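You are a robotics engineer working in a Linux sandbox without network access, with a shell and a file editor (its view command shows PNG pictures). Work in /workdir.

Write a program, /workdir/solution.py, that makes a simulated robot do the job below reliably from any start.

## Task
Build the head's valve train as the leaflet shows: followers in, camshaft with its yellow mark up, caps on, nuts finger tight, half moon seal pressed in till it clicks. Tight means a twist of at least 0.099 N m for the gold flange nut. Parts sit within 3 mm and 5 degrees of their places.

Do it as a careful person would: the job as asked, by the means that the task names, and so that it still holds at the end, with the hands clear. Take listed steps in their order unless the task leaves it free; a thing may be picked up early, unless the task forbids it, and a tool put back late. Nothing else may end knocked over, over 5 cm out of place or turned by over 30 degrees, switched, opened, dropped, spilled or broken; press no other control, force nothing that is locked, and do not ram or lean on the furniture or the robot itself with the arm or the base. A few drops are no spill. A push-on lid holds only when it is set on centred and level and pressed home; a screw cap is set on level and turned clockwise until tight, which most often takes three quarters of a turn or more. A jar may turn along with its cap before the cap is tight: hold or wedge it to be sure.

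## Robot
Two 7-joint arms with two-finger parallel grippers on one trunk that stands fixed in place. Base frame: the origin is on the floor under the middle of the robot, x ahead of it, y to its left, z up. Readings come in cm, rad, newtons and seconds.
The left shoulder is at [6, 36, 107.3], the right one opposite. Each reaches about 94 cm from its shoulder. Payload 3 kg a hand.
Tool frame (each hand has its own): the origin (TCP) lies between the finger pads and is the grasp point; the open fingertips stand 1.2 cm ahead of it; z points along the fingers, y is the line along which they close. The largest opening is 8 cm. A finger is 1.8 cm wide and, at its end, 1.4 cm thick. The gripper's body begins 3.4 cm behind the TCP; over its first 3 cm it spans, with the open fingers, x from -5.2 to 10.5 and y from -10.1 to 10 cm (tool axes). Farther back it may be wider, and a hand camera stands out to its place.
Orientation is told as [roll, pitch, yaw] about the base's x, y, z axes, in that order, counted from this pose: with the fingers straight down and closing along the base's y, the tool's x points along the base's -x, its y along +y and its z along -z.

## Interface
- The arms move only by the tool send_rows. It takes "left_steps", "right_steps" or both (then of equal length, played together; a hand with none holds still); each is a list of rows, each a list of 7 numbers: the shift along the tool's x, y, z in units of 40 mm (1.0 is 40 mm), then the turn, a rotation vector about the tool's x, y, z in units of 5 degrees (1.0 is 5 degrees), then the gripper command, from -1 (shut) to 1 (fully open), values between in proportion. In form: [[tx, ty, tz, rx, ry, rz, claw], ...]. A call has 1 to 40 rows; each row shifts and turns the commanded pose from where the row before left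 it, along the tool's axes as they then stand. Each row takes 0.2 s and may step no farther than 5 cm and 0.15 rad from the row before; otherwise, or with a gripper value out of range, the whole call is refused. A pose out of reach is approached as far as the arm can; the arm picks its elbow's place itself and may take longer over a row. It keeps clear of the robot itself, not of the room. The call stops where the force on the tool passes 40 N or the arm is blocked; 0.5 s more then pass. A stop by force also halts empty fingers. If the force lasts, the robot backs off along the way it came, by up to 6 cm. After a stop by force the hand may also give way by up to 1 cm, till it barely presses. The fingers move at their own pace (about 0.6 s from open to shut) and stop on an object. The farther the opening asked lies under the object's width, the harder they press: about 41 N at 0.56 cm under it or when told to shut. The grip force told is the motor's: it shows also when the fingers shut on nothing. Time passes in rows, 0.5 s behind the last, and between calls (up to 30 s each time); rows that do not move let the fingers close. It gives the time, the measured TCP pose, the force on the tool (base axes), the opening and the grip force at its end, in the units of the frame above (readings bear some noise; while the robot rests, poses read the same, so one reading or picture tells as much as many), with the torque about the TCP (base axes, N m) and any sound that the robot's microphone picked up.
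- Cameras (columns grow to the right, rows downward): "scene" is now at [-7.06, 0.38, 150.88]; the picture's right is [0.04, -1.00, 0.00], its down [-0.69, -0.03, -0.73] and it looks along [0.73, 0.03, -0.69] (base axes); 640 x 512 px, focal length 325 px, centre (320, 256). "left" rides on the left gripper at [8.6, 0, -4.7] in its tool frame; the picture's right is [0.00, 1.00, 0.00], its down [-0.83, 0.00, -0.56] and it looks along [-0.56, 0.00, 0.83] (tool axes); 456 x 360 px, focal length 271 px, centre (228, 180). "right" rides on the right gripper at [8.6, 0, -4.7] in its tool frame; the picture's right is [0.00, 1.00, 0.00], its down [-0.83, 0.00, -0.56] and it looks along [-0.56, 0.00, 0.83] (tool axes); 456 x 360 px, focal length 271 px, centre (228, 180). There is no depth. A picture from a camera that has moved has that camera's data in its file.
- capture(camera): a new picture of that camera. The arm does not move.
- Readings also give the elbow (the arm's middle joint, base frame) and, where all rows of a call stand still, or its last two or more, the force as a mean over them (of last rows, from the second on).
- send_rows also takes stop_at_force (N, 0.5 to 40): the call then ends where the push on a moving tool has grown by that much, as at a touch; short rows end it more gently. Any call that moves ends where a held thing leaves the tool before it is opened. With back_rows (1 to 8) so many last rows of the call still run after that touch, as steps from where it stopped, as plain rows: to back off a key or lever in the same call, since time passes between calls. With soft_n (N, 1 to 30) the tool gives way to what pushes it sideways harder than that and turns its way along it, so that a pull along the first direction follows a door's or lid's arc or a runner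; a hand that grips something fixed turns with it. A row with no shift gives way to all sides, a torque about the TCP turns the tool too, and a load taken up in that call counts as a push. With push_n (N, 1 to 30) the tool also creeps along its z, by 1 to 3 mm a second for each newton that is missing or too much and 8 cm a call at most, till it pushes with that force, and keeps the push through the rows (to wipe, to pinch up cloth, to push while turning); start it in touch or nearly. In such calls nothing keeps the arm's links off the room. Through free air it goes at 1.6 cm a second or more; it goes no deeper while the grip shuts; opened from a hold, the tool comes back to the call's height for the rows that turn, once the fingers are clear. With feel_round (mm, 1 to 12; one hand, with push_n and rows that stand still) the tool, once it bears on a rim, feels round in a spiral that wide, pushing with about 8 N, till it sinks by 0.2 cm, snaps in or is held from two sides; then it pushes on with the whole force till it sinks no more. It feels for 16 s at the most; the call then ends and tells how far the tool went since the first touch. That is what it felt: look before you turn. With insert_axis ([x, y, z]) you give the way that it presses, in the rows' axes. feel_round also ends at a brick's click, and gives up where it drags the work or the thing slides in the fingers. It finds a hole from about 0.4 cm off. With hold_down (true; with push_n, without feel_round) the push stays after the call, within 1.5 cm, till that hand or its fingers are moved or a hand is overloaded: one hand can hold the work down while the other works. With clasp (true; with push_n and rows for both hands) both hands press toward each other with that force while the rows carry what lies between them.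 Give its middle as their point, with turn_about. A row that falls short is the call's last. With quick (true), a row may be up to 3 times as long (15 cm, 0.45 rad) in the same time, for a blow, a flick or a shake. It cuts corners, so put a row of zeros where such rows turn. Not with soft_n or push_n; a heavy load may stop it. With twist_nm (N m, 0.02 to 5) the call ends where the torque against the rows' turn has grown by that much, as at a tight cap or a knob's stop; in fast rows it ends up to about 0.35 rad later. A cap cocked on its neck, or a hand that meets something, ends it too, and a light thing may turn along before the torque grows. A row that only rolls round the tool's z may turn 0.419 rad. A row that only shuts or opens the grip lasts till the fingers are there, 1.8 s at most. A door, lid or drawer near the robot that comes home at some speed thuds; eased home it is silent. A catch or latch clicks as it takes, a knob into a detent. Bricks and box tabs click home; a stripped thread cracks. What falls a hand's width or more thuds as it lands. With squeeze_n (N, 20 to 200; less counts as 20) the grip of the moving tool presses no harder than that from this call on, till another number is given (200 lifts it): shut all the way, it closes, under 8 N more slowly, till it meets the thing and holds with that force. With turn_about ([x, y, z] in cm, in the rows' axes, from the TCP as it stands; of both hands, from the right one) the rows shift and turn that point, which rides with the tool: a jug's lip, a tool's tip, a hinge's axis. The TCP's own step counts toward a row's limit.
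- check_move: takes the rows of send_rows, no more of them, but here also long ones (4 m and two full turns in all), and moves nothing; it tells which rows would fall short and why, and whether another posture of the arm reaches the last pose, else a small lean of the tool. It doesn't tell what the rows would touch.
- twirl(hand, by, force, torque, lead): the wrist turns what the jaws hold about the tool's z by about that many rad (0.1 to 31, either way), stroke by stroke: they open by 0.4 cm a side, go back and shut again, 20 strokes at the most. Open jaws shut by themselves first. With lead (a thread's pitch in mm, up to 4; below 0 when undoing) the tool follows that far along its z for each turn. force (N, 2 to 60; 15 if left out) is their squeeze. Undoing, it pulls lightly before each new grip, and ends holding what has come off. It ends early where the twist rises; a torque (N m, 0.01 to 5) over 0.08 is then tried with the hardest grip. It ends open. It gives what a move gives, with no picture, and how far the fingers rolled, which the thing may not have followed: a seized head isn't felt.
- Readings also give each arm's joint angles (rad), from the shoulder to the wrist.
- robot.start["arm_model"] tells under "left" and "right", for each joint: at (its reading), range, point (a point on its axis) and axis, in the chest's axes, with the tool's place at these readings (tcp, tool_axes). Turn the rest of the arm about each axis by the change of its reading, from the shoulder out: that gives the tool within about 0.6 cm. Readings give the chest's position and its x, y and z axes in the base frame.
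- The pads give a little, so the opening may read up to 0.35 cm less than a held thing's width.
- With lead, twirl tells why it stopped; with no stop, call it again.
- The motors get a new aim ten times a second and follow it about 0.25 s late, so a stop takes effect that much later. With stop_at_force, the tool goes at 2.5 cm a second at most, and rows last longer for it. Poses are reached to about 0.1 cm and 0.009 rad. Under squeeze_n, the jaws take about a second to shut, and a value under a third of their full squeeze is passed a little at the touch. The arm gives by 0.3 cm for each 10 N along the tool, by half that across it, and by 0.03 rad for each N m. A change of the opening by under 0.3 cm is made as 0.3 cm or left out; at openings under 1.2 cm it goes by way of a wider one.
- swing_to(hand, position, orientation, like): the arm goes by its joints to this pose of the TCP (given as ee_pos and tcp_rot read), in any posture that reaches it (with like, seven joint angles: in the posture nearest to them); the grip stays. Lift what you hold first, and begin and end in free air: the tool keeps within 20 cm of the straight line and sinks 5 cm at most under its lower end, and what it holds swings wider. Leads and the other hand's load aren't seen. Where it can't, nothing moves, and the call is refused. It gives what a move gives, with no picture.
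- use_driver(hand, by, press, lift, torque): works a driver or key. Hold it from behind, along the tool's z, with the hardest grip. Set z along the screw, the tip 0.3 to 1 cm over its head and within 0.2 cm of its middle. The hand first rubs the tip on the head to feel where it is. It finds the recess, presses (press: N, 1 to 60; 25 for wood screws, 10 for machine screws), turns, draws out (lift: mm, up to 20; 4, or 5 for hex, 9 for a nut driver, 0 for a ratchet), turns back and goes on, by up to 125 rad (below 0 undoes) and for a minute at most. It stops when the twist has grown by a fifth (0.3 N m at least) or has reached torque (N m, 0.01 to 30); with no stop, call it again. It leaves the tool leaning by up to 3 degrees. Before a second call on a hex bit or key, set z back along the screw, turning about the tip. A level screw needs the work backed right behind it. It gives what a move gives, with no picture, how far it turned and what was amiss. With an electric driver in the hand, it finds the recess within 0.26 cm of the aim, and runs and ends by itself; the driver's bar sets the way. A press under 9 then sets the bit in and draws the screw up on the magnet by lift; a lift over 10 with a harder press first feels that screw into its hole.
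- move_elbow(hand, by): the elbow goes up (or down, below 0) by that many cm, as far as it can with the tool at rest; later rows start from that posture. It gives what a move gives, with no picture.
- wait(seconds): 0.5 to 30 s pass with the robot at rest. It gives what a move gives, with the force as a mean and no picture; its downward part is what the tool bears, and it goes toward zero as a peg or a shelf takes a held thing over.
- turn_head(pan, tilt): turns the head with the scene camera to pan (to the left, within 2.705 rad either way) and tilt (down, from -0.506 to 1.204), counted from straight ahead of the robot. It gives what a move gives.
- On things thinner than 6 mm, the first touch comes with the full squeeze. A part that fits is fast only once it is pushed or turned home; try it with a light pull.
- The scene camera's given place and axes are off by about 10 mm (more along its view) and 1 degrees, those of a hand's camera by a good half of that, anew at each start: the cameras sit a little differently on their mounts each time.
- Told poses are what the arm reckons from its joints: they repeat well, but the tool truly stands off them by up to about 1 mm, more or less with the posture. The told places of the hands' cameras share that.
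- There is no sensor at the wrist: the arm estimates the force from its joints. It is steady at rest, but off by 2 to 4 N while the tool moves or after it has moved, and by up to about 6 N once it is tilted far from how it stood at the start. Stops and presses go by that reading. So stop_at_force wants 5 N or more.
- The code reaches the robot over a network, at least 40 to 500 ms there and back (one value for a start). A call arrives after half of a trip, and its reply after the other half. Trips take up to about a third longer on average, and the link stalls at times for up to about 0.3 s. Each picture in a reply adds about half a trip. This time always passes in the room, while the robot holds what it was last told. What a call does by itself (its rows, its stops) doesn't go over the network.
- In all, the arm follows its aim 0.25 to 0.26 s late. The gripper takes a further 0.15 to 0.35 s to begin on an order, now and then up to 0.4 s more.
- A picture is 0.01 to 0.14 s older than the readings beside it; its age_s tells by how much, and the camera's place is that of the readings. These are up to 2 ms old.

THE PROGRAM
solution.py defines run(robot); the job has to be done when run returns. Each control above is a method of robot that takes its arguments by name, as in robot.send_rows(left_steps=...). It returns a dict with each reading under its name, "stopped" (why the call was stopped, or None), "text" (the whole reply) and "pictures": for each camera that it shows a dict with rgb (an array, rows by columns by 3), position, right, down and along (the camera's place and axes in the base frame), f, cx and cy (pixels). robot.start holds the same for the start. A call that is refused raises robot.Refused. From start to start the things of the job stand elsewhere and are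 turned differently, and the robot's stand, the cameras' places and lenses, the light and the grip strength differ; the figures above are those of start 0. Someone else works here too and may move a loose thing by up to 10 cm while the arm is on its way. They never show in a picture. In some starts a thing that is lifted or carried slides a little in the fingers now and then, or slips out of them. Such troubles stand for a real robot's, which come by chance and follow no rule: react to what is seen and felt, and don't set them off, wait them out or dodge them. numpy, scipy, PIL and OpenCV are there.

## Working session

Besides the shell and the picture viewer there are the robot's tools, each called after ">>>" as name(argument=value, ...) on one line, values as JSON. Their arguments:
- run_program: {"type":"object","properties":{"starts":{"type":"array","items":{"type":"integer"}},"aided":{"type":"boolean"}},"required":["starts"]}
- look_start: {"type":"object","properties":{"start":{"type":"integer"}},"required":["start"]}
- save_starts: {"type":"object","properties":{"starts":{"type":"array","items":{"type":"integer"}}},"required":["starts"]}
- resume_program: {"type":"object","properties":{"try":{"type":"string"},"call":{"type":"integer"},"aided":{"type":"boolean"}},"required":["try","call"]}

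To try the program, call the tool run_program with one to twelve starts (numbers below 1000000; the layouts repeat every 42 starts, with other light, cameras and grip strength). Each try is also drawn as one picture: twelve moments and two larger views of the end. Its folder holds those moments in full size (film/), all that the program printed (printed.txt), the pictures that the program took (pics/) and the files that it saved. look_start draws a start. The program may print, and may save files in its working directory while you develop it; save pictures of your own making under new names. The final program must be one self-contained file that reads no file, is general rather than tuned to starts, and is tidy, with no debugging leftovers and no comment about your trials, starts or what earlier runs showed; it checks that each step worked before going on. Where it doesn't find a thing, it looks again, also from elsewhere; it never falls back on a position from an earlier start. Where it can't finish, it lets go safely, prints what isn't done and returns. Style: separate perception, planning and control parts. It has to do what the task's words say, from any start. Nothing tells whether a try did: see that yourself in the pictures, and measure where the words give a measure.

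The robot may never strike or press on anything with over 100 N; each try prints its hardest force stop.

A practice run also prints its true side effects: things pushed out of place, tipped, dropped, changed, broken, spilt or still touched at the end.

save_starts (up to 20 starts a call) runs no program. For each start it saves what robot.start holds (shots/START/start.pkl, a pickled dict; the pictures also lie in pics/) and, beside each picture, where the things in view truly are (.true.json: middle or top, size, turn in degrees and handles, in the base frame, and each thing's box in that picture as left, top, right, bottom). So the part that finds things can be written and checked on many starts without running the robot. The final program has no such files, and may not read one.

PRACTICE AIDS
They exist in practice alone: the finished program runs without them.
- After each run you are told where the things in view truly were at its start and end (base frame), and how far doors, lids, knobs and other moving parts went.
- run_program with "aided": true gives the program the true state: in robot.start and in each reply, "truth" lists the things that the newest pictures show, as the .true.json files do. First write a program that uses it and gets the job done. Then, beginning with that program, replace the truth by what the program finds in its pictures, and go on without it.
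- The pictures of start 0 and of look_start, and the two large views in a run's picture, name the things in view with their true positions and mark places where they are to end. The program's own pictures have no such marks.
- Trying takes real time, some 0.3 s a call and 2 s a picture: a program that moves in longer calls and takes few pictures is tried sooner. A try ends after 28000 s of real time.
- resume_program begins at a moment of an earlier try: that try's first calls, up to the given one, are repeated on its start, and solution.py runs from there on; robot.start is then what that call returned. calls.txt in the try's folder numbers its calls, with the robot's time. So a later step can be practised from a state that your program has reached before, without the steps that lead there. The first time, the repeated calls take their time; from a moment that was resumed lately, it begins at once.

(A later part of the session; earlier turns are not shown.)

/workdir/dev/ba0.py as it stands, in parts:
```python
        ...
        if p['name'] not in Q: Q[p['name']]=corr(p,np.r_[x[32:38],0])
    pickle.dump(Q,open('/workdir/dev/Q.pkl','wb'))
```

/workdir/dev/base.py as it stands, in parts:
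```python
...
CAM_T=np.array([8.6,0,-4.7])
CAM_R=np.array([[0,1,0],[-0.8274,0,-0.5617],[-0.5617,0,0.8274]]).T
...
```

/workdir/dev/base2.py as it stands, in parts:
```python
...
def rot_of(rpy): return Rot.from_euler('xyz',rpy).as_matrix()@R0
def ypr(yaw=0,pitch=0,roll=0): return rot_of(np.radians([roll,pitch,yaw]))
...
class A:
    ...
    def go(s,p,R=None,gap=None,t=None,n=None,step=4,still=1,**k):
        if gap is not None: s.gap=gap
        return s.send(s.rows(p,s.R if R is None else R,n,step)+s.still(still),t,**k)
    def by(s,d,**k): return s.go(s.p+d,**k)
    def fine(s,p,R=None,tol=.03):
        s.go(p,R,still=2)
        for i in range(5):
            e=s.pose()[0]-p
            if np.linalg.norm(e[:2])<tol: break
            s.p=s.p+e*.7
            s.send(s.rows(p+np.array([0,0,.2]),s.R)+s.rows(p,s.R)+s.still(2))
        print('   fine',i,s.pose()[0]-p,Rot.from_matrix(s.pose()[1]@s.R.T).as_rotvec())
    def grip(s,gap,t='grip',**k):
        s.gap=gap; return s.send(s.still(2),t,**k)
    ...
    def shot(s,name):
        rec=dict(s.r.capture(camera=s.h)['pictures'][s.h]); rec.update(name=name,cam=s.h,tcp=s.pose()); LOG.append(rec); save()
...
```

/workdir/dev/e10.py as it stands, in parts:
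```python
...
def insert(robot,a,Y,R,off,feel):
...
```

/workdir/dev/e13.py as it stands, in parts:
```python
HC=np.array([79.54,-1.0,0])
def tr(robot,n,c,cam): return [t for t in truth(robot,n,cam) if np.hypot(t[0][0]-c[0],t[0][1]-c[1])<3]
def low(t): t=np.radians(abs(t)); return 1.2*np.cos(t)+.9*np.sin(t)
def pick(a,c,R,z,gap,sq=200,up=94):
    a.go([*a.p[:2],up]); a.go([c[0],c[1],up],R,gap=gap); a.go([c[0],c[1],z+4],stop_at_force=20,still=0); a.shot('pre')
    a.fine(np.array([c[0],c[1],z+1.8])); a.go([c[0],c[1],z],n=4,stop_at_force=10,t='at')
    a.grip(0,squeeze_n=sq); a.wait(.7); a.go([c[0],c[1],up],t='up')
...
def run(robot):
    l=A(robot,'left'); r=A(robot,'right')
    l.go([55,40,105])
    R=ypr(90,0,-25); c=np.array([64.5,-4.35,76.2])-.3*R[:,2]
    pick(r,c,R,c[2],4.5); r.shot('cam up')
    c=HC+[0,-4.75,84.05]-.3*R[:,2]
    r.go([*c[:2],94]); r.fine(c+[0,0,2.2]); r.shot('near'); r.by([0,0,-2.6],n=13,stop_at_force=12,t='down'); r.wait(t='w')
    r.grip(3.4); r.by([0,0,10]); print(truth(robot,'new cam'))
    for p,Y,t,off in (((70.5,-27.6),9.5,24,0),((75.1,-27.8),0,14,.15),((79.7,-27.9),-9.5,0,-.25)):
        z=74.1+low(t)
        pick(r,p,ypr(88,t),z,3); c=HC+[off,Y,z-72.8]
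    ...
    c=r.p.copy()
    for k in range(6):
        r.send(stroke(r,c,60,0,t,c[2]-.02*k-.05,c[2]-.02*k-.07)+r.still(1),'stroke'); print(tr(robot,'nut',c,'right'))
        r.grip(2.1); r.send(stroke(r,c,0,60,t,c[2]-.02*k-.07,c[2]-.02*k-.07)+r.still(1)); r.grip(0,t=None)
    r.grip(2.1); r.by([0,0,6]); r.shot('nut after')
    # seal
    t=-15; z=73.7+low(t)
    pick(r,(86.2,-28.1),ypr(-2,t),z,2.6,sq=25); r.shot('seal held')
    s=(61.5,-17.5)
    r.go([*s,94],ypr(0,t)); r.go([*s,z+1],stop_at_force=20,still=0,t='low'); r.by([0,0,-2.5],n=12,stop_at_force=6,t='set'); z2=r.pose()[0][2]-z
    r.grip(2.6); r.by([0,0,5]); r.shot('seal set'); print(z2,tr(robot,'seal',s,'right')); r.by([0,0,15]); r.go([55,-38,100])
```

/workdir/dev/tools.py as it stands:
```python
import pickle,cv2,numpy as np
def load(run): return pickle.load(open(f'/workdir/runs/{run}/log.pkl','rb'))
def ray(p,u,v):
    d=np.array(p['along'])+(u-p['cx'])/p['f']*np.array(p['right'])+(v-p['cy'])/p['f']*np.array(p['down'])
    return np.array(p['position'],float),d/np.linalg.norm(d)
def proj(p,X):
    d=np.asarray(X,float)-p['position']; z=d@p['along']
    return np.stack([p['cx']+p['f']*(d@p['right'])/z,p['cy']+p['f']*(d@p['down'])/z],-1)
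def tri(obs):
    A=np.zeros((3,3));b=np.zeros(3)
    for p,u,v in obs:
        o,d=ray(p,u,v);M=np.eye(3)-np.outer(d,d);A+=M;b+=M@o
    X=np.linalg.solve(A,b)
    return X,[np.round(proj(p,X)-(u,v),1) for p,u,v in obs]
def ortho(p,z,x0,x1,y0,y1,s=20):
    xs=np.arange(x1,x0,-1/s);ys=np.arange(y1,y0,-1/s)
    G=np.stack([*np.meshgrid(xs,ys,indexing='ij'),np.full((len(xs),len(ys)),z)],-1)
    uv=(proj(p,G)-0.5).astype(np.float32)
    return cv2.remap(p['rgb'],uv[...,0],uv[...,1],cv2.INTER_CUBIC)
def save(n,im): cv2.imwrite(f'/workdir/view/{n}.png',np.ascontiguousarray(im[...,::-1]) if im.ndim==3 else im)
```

>>> run_program(starts=[0], aided=true)

```text
start 0: the program crashed; ended at 199 s after 115 calls; force stops 0; side effects: flange nut is still touched; picture: runs/017_start0/film.png
truly, at the start (base frame, cm): cam follower middle [65.1, 27.5, 74.3], turned -95.0 degrees; cam follower middle [64.6, 21.3, 74.3], turned -95.0 degrees; cam follower middle [71.1, 26.9, 74.3], turned -95.0 degrees; cam follower middle [70.5, 20.8, 74.3], turned -95.0 degrees; cam follower middle [77.1, 26.4, 74.3], turned -95.0 degrees; cam follower middle [76.5, 20.2, 74.3], turned -95.0 degrees; new camshaft middle [64.5, -1.0, 76.2], turned -90.0 degrees; cam cap middle [70.5, -27.6, 73.8], turned -2.0 degrees; cam cap middle [75.1, -27.8, 73.8], turned -2.0 degrees; cam cap middle [79.7, -27.9, 73.8], turned -2.0 degrees; gold flange nut middle [61.4, -22.9, 73.3], turned -92.0 degrees; gold flange nut middle [61.3, -27.4, 73.3], turned -92.0 degrees; gold flange nut middle [61.2, -31.9, 73.3], turned -92.0 degrees; gold flange nut middle [66.0, -23.0, 73.3], turned -92.0 degrees; gold flange nut middle [65.9, -27.5, 73.3], turned -92.0 degrees; gold flange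 nut middle [65.8, -32.0, 73.3], turned -92.0 degrees
truly, at the end (base frame, cm): cam follower middle [65.1, 27.5, 74.3], turned -95.0 degrees; cam follower middle [64.6, 21.3, 74.3], turned -95.0 degrees; cam follower middle [71.1, 26.9, 74.3], turned -95.0 degrees; cam follower middle [70.5, 20.8, 74.3], turned -95.0 degrees; cam follower middle [77.1, 26.4, 74.3], turned -95.0 degrees; cam follower middle [76.5, 20.2, 74.3], turned -95.0 degrees; new camshaft middle [79.5, -2.4, 84.0], turned -90.0 degrees; cam cap middle [79.5, 8.6, 85.1], turned 90.0 degrees; cam cap middle [75.3, -27.8, 73.8], turned 0.0 degrees; cam cap middle [79.5, -10.6, 85.1], turned 90.0 degrees; gold flange nut middle [61.5, -22.9, 73.3], turned -92.0 degrees; gold flange nut middle [61.4, -27.4, 73.3], turned -92.0 degrees; gold flange nut middle [61.3, -31.9, 73.3], turned -92.0 degrees; gold flange nut middle [76.4, -5.9, 82.8], turned -84.0 degrees; camshaft rest middle [64.4, 1.1, 73.8], turned -90.0 degrees; cam cap board middle [74.3, -27.7, 72.8], turned -92.0 degrees
1.56 40.8 stopped in row 7 (right hand): the force on the tool changed by as much as was asked; the commanded pose now l 
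feel t151.1 [79.58, -10.52, 87.46] [0.016, -0.007, -3.138] F [1.9, -1.7, 1.9] T [0.18, 0.16, -0.03] gap 1.56 41.4 stopped in row 3 (right hand): it sank and bears again, or is held from two sides; the commanded pose is now t {'the right tool went since the first touch': [0.15, 0.04, -2.15]}
grip t152.4 [79.58, -10.52, 87.47] [0.016, -0.007, -3.138] F [0.9, -0.9, 1.4] T [0.2, 0.17, -0.06] gap 2.56 0.0  
CAP [([79.5, -10.6, 85.1], 90.0, 0)]
   fine 1 [-0.02   0.01  -0.023] [-0.002  0.002 -0.   ]
at t171.5 [65.89, -27.53, 74.76] [0.23, -0.22, -1.686] F [-0.6, -3.2, 4.8] T [0.31, 0.21, 0.1] gap 2.56 0.1  
grip t173.0 [65.91, -27.5, 74.73] [0.23, -0.22, -1.686] F [0.9, -1.6, 5.0] T [0.17, 0.22, 0.01] gap 1.42 41.3  
up t176.2 [65.88, -27.51, 94.01] [0.23, -0.22, -1.686] F [1.6, -0.8, -1.7] T [0.13, 0.17, 0.05] gap 1.36 40.9  
   fine 4 [ -6.52  -14.46    1.917] [0. 0. 0.]
down t186.7 [75.56, -5.96, 90.14] [0.246, -0.224, -1.667] F [1.3, 0.9, 0.2] T [0.01, 0.18, 0.15] gap 1.34 41.2  
w t188.1 [75.56, -5.96, 90.15] [0.246, -0.224, -1.667] F [1.2, 1.0, 0.2] T [0.01, 0.18, 0.16] gap 1.34 40.6  
feel t197.2 [76.04, -5.87, 84.21] [0.23, -0.215, -1.65] F [1.6, -1.7, 1.8] T [0.21, 0.19, 0.22] gap 1.34 41.1 stopped in row 3 (right hand): it sank and bears again, or is held from two sides; the commanded pose is now t {'the right tool went since the first touch': [0.26, 0.2, -1.04]}
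w t198.4 [76.04, -5.88, 84.21] [0.232, -0.215, -1.649] F [1.3, -1.3, 0.7] T [0.2, 0.16, 0.21] gap 1.34 41.0  
[]
Traceback (most recent call last):
  File "solution.py", line 90, in run
    r.send(stroke(r,c,60,0,t,c[2]-.02*k-.05,c[2]-.02*k-.07)+r.still(1),'stroke'); print(tr(robot,'nut',c,'right'))
    ~~~~~~^^^^^^^^^^^^^^^^^^^^^^^^^^^^^^^^^^^^^^^^^^^^^^^^^^^^^^^^^^^^^^^^^^^^^^
  File "solution.py", line 26, in send
    s.o=s.r.send_rows(**{s.h+'_steps':rows},**k)
        ~~~~~~~~~~~~~^^^^^^^^^^^^^^^^^^^^^^^^^^^
Refused: row 1 steps farther than a row can; nothing moved
```

```bash
cd /workdir; grep -v '^grip' runs/017_start0/printed.txt | sed -e 's/: the force on the tool changed.*//' | cut -c1-300
```

```text
   fine 3 [ 0.007 -0.02  -0.052] [-0.002  0.002 -0.004]
at t21.0 [64.37, -4.34, 76.44] [-0.434, 0.002, 1.567] F [1.6, -0.1, -1.0] T [0.06, 0.26, 0.23] gap 4.5 0.1  
up t25.8 [64.32, -4.36, 93.93] [-0.435, 0.008, 1.567] F [0.0, -2.7, -8.1] T [0.0, 0.05, 0.24] gap 2.14 40.7  
   fine 1 [-0.013 -0.01  -0.052] [-0.001  0.    -0.002]
down t34.4 [79.39, -5.66, 84.32] [-0.44, -0.002, 1.571] F [-0.9, 1.0, -0.7] T [-0.28, 0.28, 0.21] gap 2.14 40.4  
w t35.5 [79.39, -5.66, 84.32] [-0.44, -0.002, 1.571] F [-0.9, 0.8, -0.6] T [-0.2, 0.29, 0.3] gap 2.14 41.1  
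[([79.5, -2.3, 84.0], -90.0, 1)]
   fine 0 [ 0.01   0.02  -0.012] [-0.    -0.002 -0.004]
at t52.4 [70.52, -27.6, 75.6] [-0.002, 0.419, 1.531] F [-1.0, -1.7, 0.3] T [0.26, 0.11, 0.25] gap 3.04 0.0  
up t57.1 [70.42, -27.59, 94.0] [-0.002, 0.419, 1.529] F [-0.3, -0.9, -1.5] T [0.09, 0.17, -0.01] gap 1.54 40.8  
   fine 4 [ 0.01  -0.07  -0.002] [-0.005 -0.005 -0.004]
down t73.0 [79.5, 8.58, 87.86] [0.003, 0.423, 3.138] F [1.2, -1.0, 0.3] T [0.37, 0.3, 0.39] gap 1.54 41.2  
CAP [([79.5, 8.6, 85.1], 90.0, 0)]
   fine 2 [-0.02   0.     0.048] [-0.001 -0.002 -0.004]
at t93.8 [75.06, -27.79, 75.46] [-0.002, 0.245, 1.531] F [1.3, -0.6, -0.7] T [0.05, 0.16, 0.03] gap 3.04 0.1  
up t97.7 [75.03, -27.85, 85.92] [0.0, 0.245, 1.531] F [0.2, 0.4, -0.5] T [0.15, 0.17, -0.13] gap 0.0 28.1 stopped in row 3 (right hand): the held thing left the tool; the commanded pose is now the measured one 
   fine 4 [-0.01   0.     0.028] [-0.003 -0.002 -0.001]
down t112.3 [79.68, -1.0, 87.77] [0.003, 0.246, 3.141] F [0.9, -2.4, 1.9] T [0.29, 0.25, 0.22] gap 0.0 28.5  
CAP []
   fine 2 [-0.02 -0.01  0.02] [-0.005 -0.004  0.001]
at t132.7 [79.68, -27.93, 75.34] [-0.004, 0.005, 1.536] F [-1.2, -0.2, 0.9] T [0.16, 0.05, 0.0] gap 3.0 0.1  
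up t137.3 [79.67, -27.89, 94.05] [-0.004, 0.005, 1.536] F [-0.5, -1.5, -1.4] T [0.29, 0.01, 0.01] gap 1.56 40.6  
   fine 2 [0.03 0.   0.03] [-0.    -0.003 -0.002]
down t147.1 [79.39, -10.53, 89.67] [0.002, 0.005, 3.14] F [1.8, -0.2, 0.7] T [0.09, 0.23, -0.04] gap 1.56 40.8 stopped in row 7 (right hand)
feel t151.1 [79.58, -10.52, 87.46] [0.016, -0.007, -3.138] F [1.9, -1.7, 1.9] T [0.18, 0.16, -0.03] gap 1.56 41.4 stopped in row 3 (right hand): it sank and bears again, or is held from two sides; the commanded pose is now t {'the right tool went since the first touch': [0.15, 0.04, -2.15]}
CAP [([79.5, -10.6, 85.1], 90.0, 0)]
   fine 1 [-0.02   0.01  -0.023] [-0.002  0.002 -0.   ]
at t171.5 [65.89, -27.53, 74.76] [0.23, -0.22, -1.686] F [-0.6, -3.2, 4.8] T [0.31, 0.21, 0.1] gap 2.56 0.1  
up t176.2 [65.88, -27.51, 94.01] [0.23, -0.22, -1.686] F [1.6, -0.8, -1.7] T [0.13, 0.17, 0.05] gap 1.36 40.9  
   fine 4 [ -6.52  -14.46    1.917] [0. 0. 0.]
down t186.7 [75.56, -5.96, 90.14] [0.246, -0.224, -1.667] F [1.3, 0.9, 0.2] T [0.01, 0.18, 0.15] gap 1.34 41.2  
w t188.1 [75.56, -5.96, 90.15] [0.246, -0.224, -1.667] F [1.2, 1.0, 0.2] T [0.01, 0.18, 0.16] gap 1.34 40.6  
feel t197.2 [76.04, -5.87, 84.21] [0.23, -0.215, -1.65] F [1.6, -1.7, 1.8] T [0.21, 0.19, 0.22] gap 1.34 41.1 stopped in row 3 (right hand): it sank and bears again, or is held from two sides; the commanded pose is now t {'the right tool went since the first touch': [0.26, 0.2, -1.04]}
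w t198.4 [76.04, -5.88, 84.21] [0.232, -0.215, -1.649] F [1.3, -1.3, 0.7] T [0.2, 0.16, 0.21] gap 1.34 41.0  
[]
Traceback (most recent call last):
  File "solution.py", line 90, in run
    r.send(stroke(r,c,60,0,t,c[2]-.02*k-.05,c[2]-.02*k-.07)+r.still(1),'stroke'); print(tr(robot,'nut',c,'right'))
    ~~~~~~^^^^^^^^^^^^^^^^^^^^^^^^^^^^^^^^^^^^^^^^^^^^^^^^^^^^^^^^^^^^^^^^^^^^^^
  File "solution.py", line 26, in send
    s.o=s.r.send_rows(**{s.h+'_steps':rows},**k)
        ~~~~~~~~~~~~~^^^^^^^^^^^^^^^^^^^^^^^^^^^
Refused: row 1 steps farther than a row can; nothing moved
```

```bash
cd /workdir; grep -n -E ' 15[0-9]\.' runs/017_start0/calls.txt | cut -c1-140 | head; python - <<'EOF'
s=open('/workdir/dev/e13.py').read()
a=s.index("    l.go([55,40,105])"); b=s.index("    t=-26")
s=s[:a]+"    r.by([0,0,3]); r.go(r.p,ypr(90))\n"+s[b:]
s=s.replace("r.by([0,0,15]); r.go([55,-38,100])","""r.by([0,0,15]); r.go([55,-38,100])
    S=np.array(tr(robot,'seal',s,'right')[0][0]) if tr(robot,'seal',s,'right') else np.array([*s,73.7+z2])
    t=0; z=74.55+z2-.55+low(t)
    pick(l,S,ypr(-90,t),z,4.6,sq=20); l.shot('seal held'); c=HC+[0,15.07,z-74.55-z2]
    l.go([*c[:2],94]); l.fine(c+[0,0,86.2]); l.shot('seal near'); l.by([0,0,-1.6],n=12,stop_at_force=6,t='down'); l.shot('seal down')
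    l.grip(4.2); l.by([0,0,3]); l.shot('seal left'); print(tr(robot,'seal',c,'left'))
    l.grip(0,squeeze_n=200); l.go([c[0],c[1]+.3,86.2]); l.by([0,0,-2.2],n=22,stop_at_force=35,t='press'); print(l.o['text'])
    l.by([0,0,5]); l.grip(6); l.shot('seal done'); print(tr(robot,'seal',c,'left'))""")
s=s.replace("s=(61.5,-17.5)","s=(59.5,-15.5)")
open('/workdir/dev/e14.py','w').write(s)
EOF
cat dev/base2.py dev/e14.py > solution.py
```

```text
86:86 151.1 s send_rows
87:87 152.4 s send_rows
88:88 153.7 s send_rows
89:89 153.8 s capture
90:90 154.1 s capture
91:91 155.2 s send_rows
92:92 158.6 s send_rows
```

```bash
cd /workdir; sed -i 's/s=(59.5,-15.5)/s=(61.5,-17.5)/' dev/e14.py; cat dev/base2.py dev/e14.py > solution.py
```

```text
(no output)
```

>>> resume_program(try="runs/017_start0", call=88, aided=true)

```text
start 0: the program crashed; ended at 218 s after 36 calls; force stops 0; side effects: flange nut is still touched; picture: runs/018_start0/film.png
truly, at the start (base frame, cm): cam follower middle [65.1, 27.5, 74.3], turned -95.0 degrees; cam follower middle [64.6, 21.3, 74.3], turned -95.0 degrees; cam follower middle [71.1, 26.9, 74.3], turned -95.0 degrees; cam follower middle [70.5, 20.8, 74.3], turned -95.0 degrees; cam follower middle [77.1, 26.4, 74.3], turned -95.0 degrees; cam follower middle [76.5, 20.2, 74.3], turned -95.0 degrees; new camshaft middle [64.5, -1.0, 76.2], turned -90.0 degrees; cam cap middle [70.5, -27.6, 73.8], turned -2.0 degrees; cam cap middle [75.1, -27.8, 73.8], turned -2.0 degrees; cam cap middle [79.7, -27.9, 73.8], turned -2.0 degrees; gold flange nut middle [61.4, -22.9, 73.3], turned -92.0 degrees; gold flange nut middle [61.3, -27.4, 73.3], turned -92.0 degrees; gold flange nut middle [61.2, -31.9, 73.3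], turned -92.0 degrees; gold flange nut middle [66.0, -23.0, 73.3], turned -92.0 degrees; gold flange nut middle [65.9, -27.5, 73.3], turned -92.0 degrees; gold flange nut middle [65.8, -32.0, 73.3], turned -92.0 degrees
truly, at the end (base frame, cm): cam follower middle [65.1, 27.5, 74.3], turned -95.0 degrees; cam follower middle [64.6, 21.3, 74.3], turned -95.0 degrees; cam follower middle [71.1, 26.9, 74.3], turned -95.0 degrees; cam follower middle [70.5, 20.8, 74.3], turned -95.0 degrees; cam follower middle [77.1, 26.4, 74.3], turned -95.0 degrees; cam follower middle [76.5, 20.2, 74.3], turned -95.0 degrees; new camshaft middle [79.5, -2.4, 84.0], turned -90.0 degrees; cam cap middle [79.5, 8.6, 85.1], turned 90.0 degrees; cam cap middle [75.2, -27.8, 73.8], turned 0.0 degrees; gold flange nut middle [81.9, 8.6, 87.3], turned -88.0 degrees; valve train leaflet middle [104.4, -1.0, 94.3], turned -90.0 degrees; camshaft rest middle [64.4, 1.1, 73.8], turned -90.0 degrees; follower block middle [70.8, 23.9, 72.7], turned -95.0 degrees; cam cap board middle [74.2, -27.7, 72.8], turned -92.0 degrees; new oil filter middle [81.7, 46.8, 74.3], turned 87.0 degrees
   fine 4 [0.03  0.03  0.027] [-0.002 -0.001  0.001]
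at t179.8 [65.95, -27.48, 74.61] [-0.002, -0.455, -0.033] F [1.2, -1.3, 1.4] T [0.13, 0.29, 0.36] gap 2.56 0.0  
grip t181.2 [65.95, -27.48, 74.62] [-0.002, -0.455, -0.033] F [1.3, -1.3, 1.4] T [0.13, 0.29, 0.36] gap 1.22 40.4  
up t184.5 [65.9, -27.47, 94.04] [-0.002, -0.455, -0.033] F [1.1, -0.7, -1.7] T [-0.07, 0.17, 0.12] gap 1.22 40.7  
   fine 4 [-0.08  -0.02  -0.023] [-0.002  0.001  0.   ]
down t199.7 [81.85, 8.6, 88.5] [-0.009, -0.464, 1.047] F [2.2, -0.5, 2.0] T [0.19, 0.25, 0.34] gap 1.24 41.0 stopped in row 11 (right hand): the force on the tool changed by as much as was asked; the commanded pose now  
w t200.9 [81.85, 8.6, 88.5] [-0.009, -0.464, 1.047] F [2.1, -0.8, 1.6] T [0.2, 0.25, 0.34] gap 1.24 40.6  
feel t206.4 [81.85, 8.6, 88.49] [-0.007, -0.468, 1.047] F [-1.1, -2.9, 1.4] T [0.26, 0.19, 0.34] gap 1.24 40.9 stopped in row 3 (right hand): it sank and bears again, or is held from two sides; the commanded pose is now t {'the right tool went since the first touch': [0.0, 0.0, -0.01]}
w t207.5 [81.85, 8.6, 88.49] [-0.007, -0.468, 1.047] F [-0.9, -2.9, 1.4] T [0.26, 0.2, 0.35] gap 1.24 40.8  
[([81.9, 8.6, 87.3], -31.0, 0)]
stroke t210.5 [81.84, 8.64, 88.47] [0.002, -0.461, 0.051] F [8.3, 2.9, -0.6] T [0.19, 0.15, 0.27] gap 1.24 41.3  
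[([81.9, 8.6, 87.3], -87.0, 0)]
grip t213.0 [81.84, 8.65, 88.47] [0.001, -0.461, 0.052] F [1.5, -1.0, -1.0] T [0.18, 0.15, 0.27] gap 2.14 0.0  
Traceback (most recent call last):
  File "solution.py", line 78, in run
    r.send(stroke(r,c,60,0,t,c[2]-.02*k-.05,c[2]-.02*k-.07)+r.still(1),'stroke'); print(tr(robot,'nut',c,'right'))
    ~~~~~~^^^^^^^^^^^^^^^^^^^^^^^^^^^^^^^^^^^^^^^^^^^^^^^^^^^^^^^^^^^^^^^^^^^^^^
  File "solution.py", line 26, in send
    s.o=s.r.send_rows(**{s.h+'_steps':rows},**k)
        ~~~~~~~~~~~~~^^^^^^^^^^^^^^^^^^^^^^^^^^^
Refused: row 1 steps farther than a row can; nothing moved
```

```bash
cd /workdir; grep -v '^grip' runs/018_start0/printed.txt | sed -e 's/: the force on the tool changed.*//' | cut -c1-300 | head -24
```

```text
   fine 4 [0.03  0.03  0.027] [-0.002 -0.001  0.001]
at t179.8 [65.95, -27.48, 74.61] [-0.002, -0.455, -0.033] F [1.2, -1.3, 1.4] T [0.13, 0.29, 0.36] gap 2.56 0.0  
up t184.5 [65.9, -27.47, 94.04] [-0.002, -0.455, -0.033] F [1.1, -0.7, -1.7] T [-0.07, 0.17, 0.12] gap 1.22 40.7  
   fine 4 [-0.08  -0.02  -0.023] [-0.002  0.001  0.   ]
down t199.7 [81.85, 8.6, 88.5] [-0.009, -0.464, 1.047] F [2.2, -0.5, 2.0] T [0.19, 0.25, 0.34] gap 1.24 41.0 stopped in row 11 (right hand)
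w t200.9 [81.85, 8.6, 88.5] [-0.009, -0.464, 1.047] F [2.1, -0.8, 1.6] T [0.2, 0.25, 0.34] gap 1.24 40.6  
feel t206.4 [81.85, 8.6, 88.49] [-0.007, -0.468, 1.047] F [-1.1, -2.9, 1.4] T [0.26, 0.19, 0.34] gap 1.24 40.9 stopped in row 3 (right hand): it sank and bears again, or is held from two sides; the commanded pose is now t {'the right tool went since the first touch': [0.0, 0.0, -0.01]}
w t207.5 [81.85, 8.6, 88.49] [-0.007, -0.468, 1.047] F [-0.9, -2.9, 1.4] T [0.26, 0.2, 0.35] gap 1.24 40.8  
[([81.9, 8.6, 87.3], -31.0, 0)]
stroke t210.5 [81.84, 8.64, 88.47] [0.002, -0.461, 0.051] F [8.3, 2.9, -0.6] T [0.19, 0.15, 0.27] gap 1.24 41.3  
[([81.9, 8.6, 87.3], -87.0, 0)]
Traceback (most recent call last):
  File "solution.py", line 78, in run
    r.send(stroke(r,c,60,0,t,c[2]-.02*k-.05,c[2]-.02*k-.07)+r.still(1),'stroke'); print(tr(robot,'nut',c,'right'))
    ~~~~~~^^^^^^^^^^^^^^^^^^^^^^^^^^^^^^^^^^^^^^^^^^^^^^^^^^^^^^^^^^^^^^^^^^^^^^
  File "solution.py", line 26, in send
    s.o=s.r.send_rows(**{s.h+'_steps':rows},**k)
        ~~~~~~~~~~~~~^^^^^^^^^^^^^^^^^^^^^^^^^^^
```

```bash
cd /workdir; python - <<'EOF'
import sys; sys.path.insert(0,'dev')
from tools import *
from base import CAM_T,CAM_R
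from base2 import rot_of,Rot
import json,glob,collections
np.set_printoptions(precision=3,suppress=True,linewidth=170)
for run in ('014_start0','016_start0'):
  for p in load(run)[:29:2]:
    t,R=p['tcp']; Rc=np.stack([p['right'],p['down'],p['along']],1)
    print(p['cam'],t,np.array(p['position'])-t-R@CAM_T,Rot.from_matrix(Rc@(R@CAM_R).T).as_rotvec())
print(p['position'],p['right'],p.keys())
for s in (0,1,2,3,42):
    d=pickle.load(open(f'shots/{s}/start.pkl','rb'))
    for h in ('left','right'):
        p=d['pictures'][h]; R=rot_of(d[h+'_tcp_rot']); Rc=np.stack([p['right'],p['down'],p['along']],1)
        print(s,h,p['f'],R.T@(np.array(p['position'])-d[h+'_ee_pos']),Rot.from_matrix(Rc@(R@CAM_R).T).as_rotvec())
S=collections.defaultdict(set)
for f in glob.glob('shots/*/pics/*.true.json'):
    for t in json.load(open(f))['things']: S[t['name']].add((tuple(t['size']),tuple(t['foot_top_z'])))
for k,v in S.items(): print(k,len(v),list(v)[:3])
EOF
```

```text
left [77.05 26.4  79.97] [ 0.039 -0.089  0.023] [ 0.001 -0.    -0.002]
left [79.5  11.35 83.85] [ 0.059 -0.068  0.008] [ 0.002  0.001 -0.002]
left [76.53 20.25 80.04] [ 0.027 -0.081  0.017] [ 0.001  0.    -0.001]
left [79.5   5.88 83.2 ] [ 0.082 -0.03   0.01 ] [ 0.002 -0.    -0.001]
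left [71.13 26.94 79.97] [ 0.078 -0.051  0.003] [ 0.002  0.001 -0.001]
left [79.52  1.61 83.88] [ 0.065 -0.044  0.041] [0.    0.    0.001]
left [70.46 20.79 79.97] [ 0.07  -0.083  0.   ] [ 0.    -0.001 -0.   ]
right [69.73  0.09 79.93] [0.05  0.047 0.06 ] [ 0.001 -0.    -0.001]
right [ 79.58 -13.19  83.9 ] [0.029 0.061 0.033] [ 0.002  0.001 -0.   ]
left [64.62 21.31 79.96] [ 0.096 -0.083  0.064] [ 0.  0. -0.]
right [69.69  0.06 79.95] [0.061 0.033 0.063] [ 0.001  0.    -0.   ]
right [79.46 -7.83 83.96] [0.069 0.076 0.027] [ 0.002  0.    -0.001]
left [65.1  27.55 80.  ] [ 0.097 -0.04   0.03 ] [-0.     0.    -0.001]
right [79.54 -3.63 85.2 ] [0.025 0.093 0.066] [0.    0.001 0.   ]
right [79.54 -3.56 92.05] [0.045 0.063 0.036] [0.001 0.001 0.   ]
right [ 86.39 -28.18  80.56] [0.041 0.037 0.061] [-0.    -0.     0.001]
right [ 85.89 -27.73  81.29] [0.044 0.049 0.011] [-0.001  0.001  0.   ]
right [ 81.75 -28.09  78.72] [-0.     0.065 -0.002] [-0.     0.002 -0.001]
left [79.74 14.08 91.25] [ 0.084 -0.079 -0.004] [ 0.001 -0.    -0.   ]
[71.21 14.01 95.92] [ 0.001  1.    -0.001] dict_keys(['position', 'right', 'down', 'along', 'f', 'cx', 'cy', 'age_s', 'rgb', 'name', 'cam', 'tcp'])
0 left 270.6 [ 8.52 -0.1  -4.74] [ 0.     0.    -0.001]
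0 right 270.6 [ 8.59   0.057 -4.71 ] [ 0.    -0.001 -0.001]
1 left 270.6 [ 8.5    0.063 -4.7  ] [ 0.001 -0.002 -0.001]
1 right 270.6 [ 8.65  0.04 -4.74] [ 0.001 -0.001 -0.002]
2 left 270.6 [ 8.64 -0.03 -4.73] [ 0.001 -0.001  0.001]
2 right 270.6 [ 8.52   0.    -4.743] [ 0.001 -0.    -0.   ]
3 left 270.6 [ 8.46  -0.093 -4.703] [ 0.002 -0.001  0.   ]
3 right 270.6 [ 8.54  0.11 -4.75] [0.002 0.    0.   ]
42 left 270.6 [ 8.59  0.12 -4.71] [-0.    -0.     0.001]
42 right 270.6 [ 8.65  -0.03  -4.777] [-0.     0.     0.002]
cam follower 1 [((3.0, 3.0, 2.6), (73.0, 75.6))]
new camshaft 1 [((30.8, 6.7, 6.7), (72.8, 79.5))]
cam cap 1 [((1.6, 6.8, 2.1), (72.8, 74.9))]
gold flange nut 1 [((1.3, 1.5, 1.1), (72.8, 73.9))]
```

```bash
cd /workdir; python - <<'EOF'
import sys; sys.path.insert(0,'dev')
from tools import *
Q=pickle.load(open('dev/Q.pkl','rb'))
for k,p in Q.items(): print(k,p['cam'],np.round(p['position'],1),np.round(p['along'],2))
ims=[]
for k in ['S0','S1','S2','S3','C0','C1']:
    im=np.ascontiguousarray(Q[k]['rgb'][::-1,::-1]); cv2.putText(im,k,(4,350),0,.6,(255,255,0),2); ims.append(im)
save('a',np.vstack([np.hstack(ims[:3]),np.hstack(ims[3:])]))
EOF
```

```text
L0 left [ 63.    0.8 106.4] [ 0.56 -0.   -0.83]
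L1 left [ 69.2   6.8 103. ] [ 0.42 -0.01 -0.91]
L2 left [ 70.7  12.5 104.1] [ 0.35 -0.35 -0.87]
L3 left [ 78.9  15.3 103.9] [-0.01 -0.49 -0.87]
L4 left [78.9 19.9 99. ] [-0.01 -0.56 -0.83]
L5 left [ 75.1  16.5 100.5] [ 0.2  -0.34 -0.92]
L6 left [ 74.8  16.5 100.5] [ 0.21 -0.33 -0.92]
L7 left [ 69.2   2.3 101.5] [ 0.39  0.39 -0.83]
L8 left [ 61.9  -1.2 100.3] [ 0.71 -0.   -0.71]
R0 right [ 62.6  -2.5 106.7] [ 0.57  0.   -0.82]
R1 right [ 68.9  -8.3 103.5] [ 0.42  0.   -0.91]
R2 right [ 69.9 -14.6 104.3] [ 0.35  0.35 -0.87]
R3 right [ 78.4 -17.9 104.2] [-0.    0.51 -0.86]
R4 right [ 78.4 -22.4  99.3] [-0.    0.56 -0.83]
R5 right [ 74.1 -18.  101.1] [ 0.23  0.3  -0.92]
R6 right [ 73.6 -17.8 101. ] [ 0.25  0.29 -0.93]
R7 right [ 69.2  -3.6 101.8] [ 0.4  -0.4  -0.83]
R8 right [ 61.3  -0.4 100.5] [ 0.71  0.   -0.7 ]
S0 right [ 76.4 -36.   90. ] [ 0.4   0.4  -0.83]
S1 right [ 83.4 -40.6  88.8] [ 0.06  0.65 -0.76]
S2 right [ 76.  -20.3  90. ] [ 0.4  -0.4  -0.83]
S3 right [ 73.  -28.3  90.1] [ 0.56 -0.   -0.83]
C0 right [ 53.  -10.3  92.2] [ 0.56  0.   -0.83]
C1 right [ 58.9 -21.7  92.1] [ 0.28  0.48 -0.83]
C2 right [55.5 -0.4 99. ] [ 0.35  0.01 -0.94]
```

View /workdir/view/a.png

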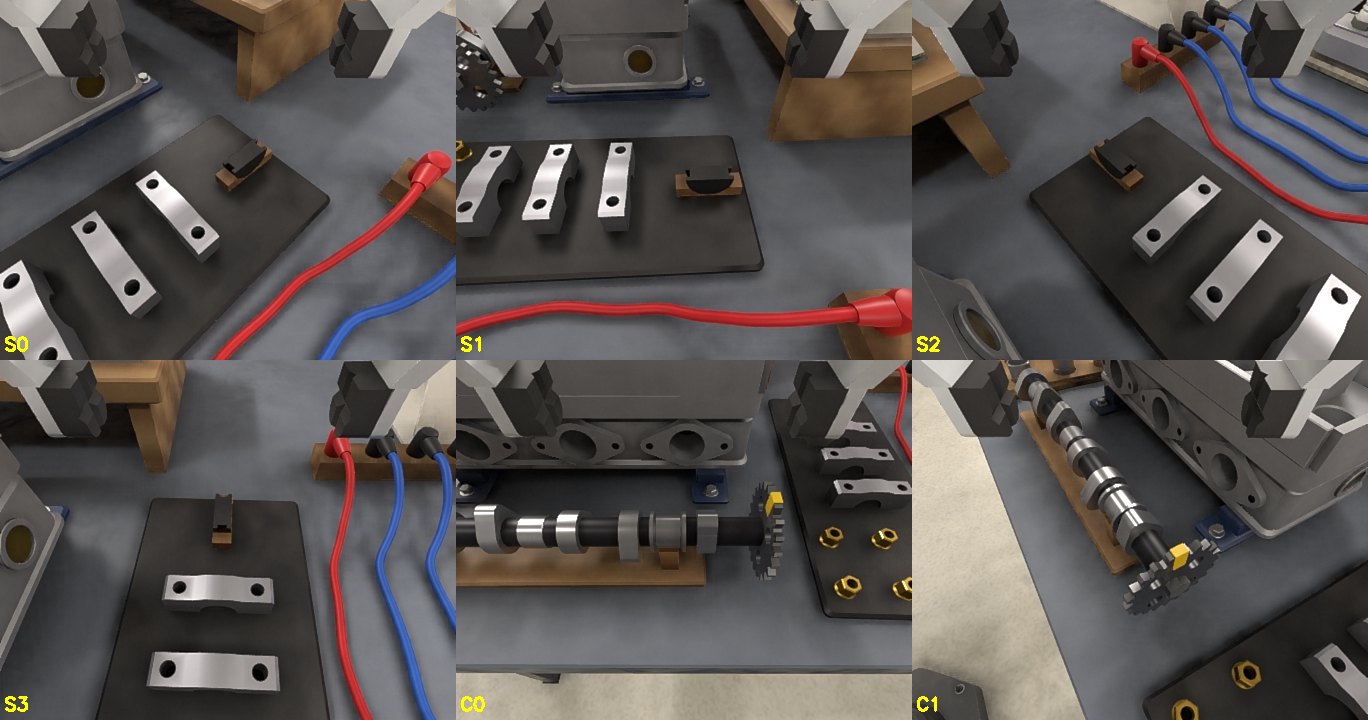

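```bash
mkdir -p /workdir/dev/src; cd /workdir/dev/src; cat > a_geometry.py <<'EOF'
"""Builds the valve train of a cylinder head with two arms.

The order is the leaflet's: followers, camshaft, caps, nuts, half moon seal.
Lengths are in cm, angles in degrees and forces in N; a pose is a 4 x 4 matrix.

The file has five parts: geometry, perception, planning, control and the job.
"""
import itertools
from dataclasses import dataclass

import cv2
import numpy as np
from scipy.ndimage import gaussian_filter1d, map_coordinates
from scipy.optimize import least_squares
from scipy.spatial.transform import Rotation


class Trouble(Exception):
    """A step did not work out; the caller may try it again."""


# ============================================================================
# Geometry: poses, and the shapes of the head, the parts and the hand
# ============================================================================

def shift(x=0.0, y=0.0, z=0.0):
    pose = np.eye(4)
    pose[:3, 3] = x, y, z
    return pose


def spin(x=0.0, y=0.0, z=0.0):
    """The pose turned by a rotation vector."""
    pose = np.eye(4)
    pose[:3, :3] = Rotation.from_rotvec([x, y, z], degrees=True).as_matrix()
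    return pose


def inverse(pose):
    return np.linalg.inv(pose)


def apply(pose, points):
    return np.asarray(points, float) @ pose[:3, :3].T + pose[:3, 3]


def wrap(angle):
    return (angle + 180) % 360 - 180


def yaw_of(pose):
    return np.degrees(np.arctan2(pose[1, 0], pose[0, 0]))


def angle_between(a, b):
    return np.degrees(np.arccos(np.clip(a @ b / np.linalg.norm(a) / np.linalg.norm(b), -1, 1)))


def sin(angle):
    return np.sin(np.radians(angle))


def cos(angle):
    return np.cos(np.radians(angle))


FINGERS_DOWN = spin(y=180)


def tool_pose(position, yaw=0.0, pitch=0.0, roll=0.0):
    """A positive pitch leans the wrist away from the camera's side."""
    return shift(*position) @ spin(z=yaw) @ spin(y=pitch) @ spin(x=roll) @ FINGERS_DOWN


def arc(radius, start=0, end=360, count=24):
    angles = np.linspace(start, end, count, endpoint=end - start < 360)
    return radius * np.c_[cos(angles), sin(angles)]


class Prism:
    """An anticlockwise outline drawn out from low to high along the last of its axes."""

    GRAIN = 0.04

    def __init__(self, outline, low, high, axes="xyz"):
        self.outline, self.low, self.high = np.array(outline, float), low, high
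        self.axes = np.eye(3)[["xyz".index(axis) for axis in axes]]
        self.corner = self.outline.min(0) - 2 * self.GRAIN
        cells = np.round((self.outline - self.corner) / self.GRAIN).astype(np.int32)
        mask = cv2.fillPoly(np.zeros(cells.max(0)[::-1] + 3, np.uint8), [cells], 1)
        self.mask = cv2.erode(mask, np.ones((3, 3), np.uint8)).T > 0

    def contains(self, points):
        local = points @ self.axes.T
        cells = np.round((local[..., :2] - self.corner) / self.GRAIN).astype(int)
        cells = np.clip(cells, 0, np.array(self.mask.shape) - 1)
        between = (local[..., 2] > self.low + self.GRAIN) & (local[..., 2] < self.high - self.GRAIN)
        return between & self.mask[cells[..., 0], cells[..., 1]]

    def edges(self, spacing):
        """Rows of point, tangent, normal (only where the surface is round) and dark side."""
        rows, none = [], np.zeros(3)
        sides = np.roll(self.outline, -1, 0) - self.outline
        normals = sides[:, ::-1] * [1, -1] / np.linalg.norm(sides, axis=1)[:, None]
        for corner, side, normal, before in zip(self.outline, sides, normals, np.roll(normals, 1, 0)):
            for share, level in itertools.product(shares(np.linalg.norm(side), spacing), (self.low, self.high)):
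                rows.append([[*corner + share * side, level], [-normal[1], normal[0], 0], none, none])
            rounded = [*(normal + before) / 2, 0] if angle_between(normal, before) < 25 else none
            for share in shares(self.high - self.low, spacing):
                rows.append([[*corner, self.low + share * (self.high - self.low)], [0, 0, 1], rounded, none])
        return np.array(rows, float) @ self.axes


def shares(length, spacing):
    count = max(1, round(length / spacing))
    return (np.arange(count) + 0.5) / count


def dark_disc(centre, radius, count=24):
    """Edge rows of a hole or a dark face that looks along z."""
    outward = np.c_[arc(1, count=count), np.zeros(count)]
    return np.stack([centre + radius * outward, np.cross([0, 0, 1], outward), 0 * outward, -outward], 1)


class Shape:
    """A part as the cameras see it: the edges of some prisms, and its dark discs."""

    def __init__(self, prisms, discs=(), spacing=0.25):
        self.prisms = prisms
        self.rows = np.concatenate([prism.edges(spacing) for prism in prisms] + list(discs))
        self.points = self.rows[:, 0]
        self.centre = (self.points.min(0) + self.points.max(0)) / 2

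    def seen_from(self, eye):
        """The edge rows that show from a point of the part's own frame."""
        sight = eye - self.points
        sight /= np.linalg.norm(sight, axis=1)[:, None]
        shows = np.abs(np.sum(self.rows[:, 2] * sight, 1)) < sin(7.5)
        shows &= np.abs(np.sum(self.rows[:, 1] * sight, 1)) < cos(20)
        rays = self.points[shows, None] + np.geomspace(0.1, 6, 24)[:, None] * sight[shows, None]
        hidden = np.any([prism.contains(rays).any(1) for prism in self.prisms], 0)
        return self.rows[shows][~hidden]
EOF
cat > /workdir/dev/meas.py <<'EOF'
import sys; sys.path.insert(0,'/workdir/dev')
from tools import *
from base2 import Rot
Q=pickle.load(open('/workdir/dev/Q.pkl','rb'))
M={'left':np.array([.84,.10,1.02,.002,-.005,.003]),'right':np.array([-.40,-.20,.51,-.004,.001,-.003])}
def corr(p):
    m=M[p['cam']];R=np.stack([p['right'],p['down'],p['along']],1);q=dict(p);q['position']=p['position']+R@m[:3]
    q['right'],q['down'],q['along']=(R@Rot.from_rotvec(m[3:]).as_matrix()).T;return q
def plane(p,o,a,b,ra,rb,s=40,g=.7):
    A=np.arange(-ra,ra+1e-6,1/s);B=np.arange(-rb,rb+1e-6,1/s)
    G=np.array(o)+A[None,:,None]*np.array(a)-B[:,None,None]*np.array(b)
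    uv=(proj(p,G)-.5).astype(np.float32);im=cv2.remap(p['rgb'],uv[...,0],uv[...,1],cv2.INTER_CUBIC)
    im=(255*(im/255.)**g).astype(np.uint8)
    for k in range(-int(ra),int(ra)+1):
        for j in range(-int(rb),int(rb)+1): cv2.circle(im,(round((k+ra)*s),round((j+rb)*s)),1,(255,0,0) if k or j else (0,255,0),-1)
    return im
EOF
cd /workdir; python - <<'EOF'
import sys; sys.path.insert(0,'dev')
from meas import *
L=[corr(p) for p in load('017_start0')]; print([(i,p['name']) for i,p in enumerate(L)])
S=[corr(p) for p in load('016_start0')]
F=[corr(p) for p in load('014_start0')]
c,s=np.cos(np.radians(-2)),np.sin(np.radians(-2)); a=np.array([c,s,0]);b=np.array([-s,c,0]);Z=[0,0,1]
r1=plane(Q['C2'],[64.5,.4,76.2],[0,-1,0],[1,0,0],18,4,38)
r2=np.hstack([plane(Q['S3'],np.array([79.7,-27.93,72.8])-.8*a,-b,Z,4,2.6,50),plane(Q['S3'],[79.7,-27.93,74.8],-b,a,4,2.6,50),plane(S[4],[86.2,-28.1,74.55],a,b,2.6,2.6,50),plane(S[3],np.array([86.2,-28.1,74.55])-.55*b,a,Z,2.6,2.6,50)])
r3=np.hstack([plane(F[12],[64.6,21.3,75.6],[0,-1,0],[1,0,0],2,2,75),plane(F[12],[70.5,20.8,75.6],[0,-1,0],[1,0,0],2,2,75),plane(Q['C0'],[61.35,-22.9,73.9],-b,a,1.5,1.5,100),plane(L[-3],[65.9,-27.5,73.9],-b,a,1.5,1.5,100)])
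W=max(r.shape[1] for r in (r1,r2,r3))
save('a',np.vstack([np.pad(r,((0,4),(0,W-r.shape[1]),(0,0))) for r in (r1,r2,r3)]))
EOF
```

```text
[(0, 'pre'), (1, 'cam up'), (2, 'near'), (3, 'pre'), (4, 'cap near'), (5, 'cap after'), (6, 'pre'), (7, 'cap near'), (8, 'cap after'), (9, 'pre'), (10, 'cap near'), (11, 'cap after'), (12, 'pre'), (13, 'nut near'), (14, 'nut on')]
```

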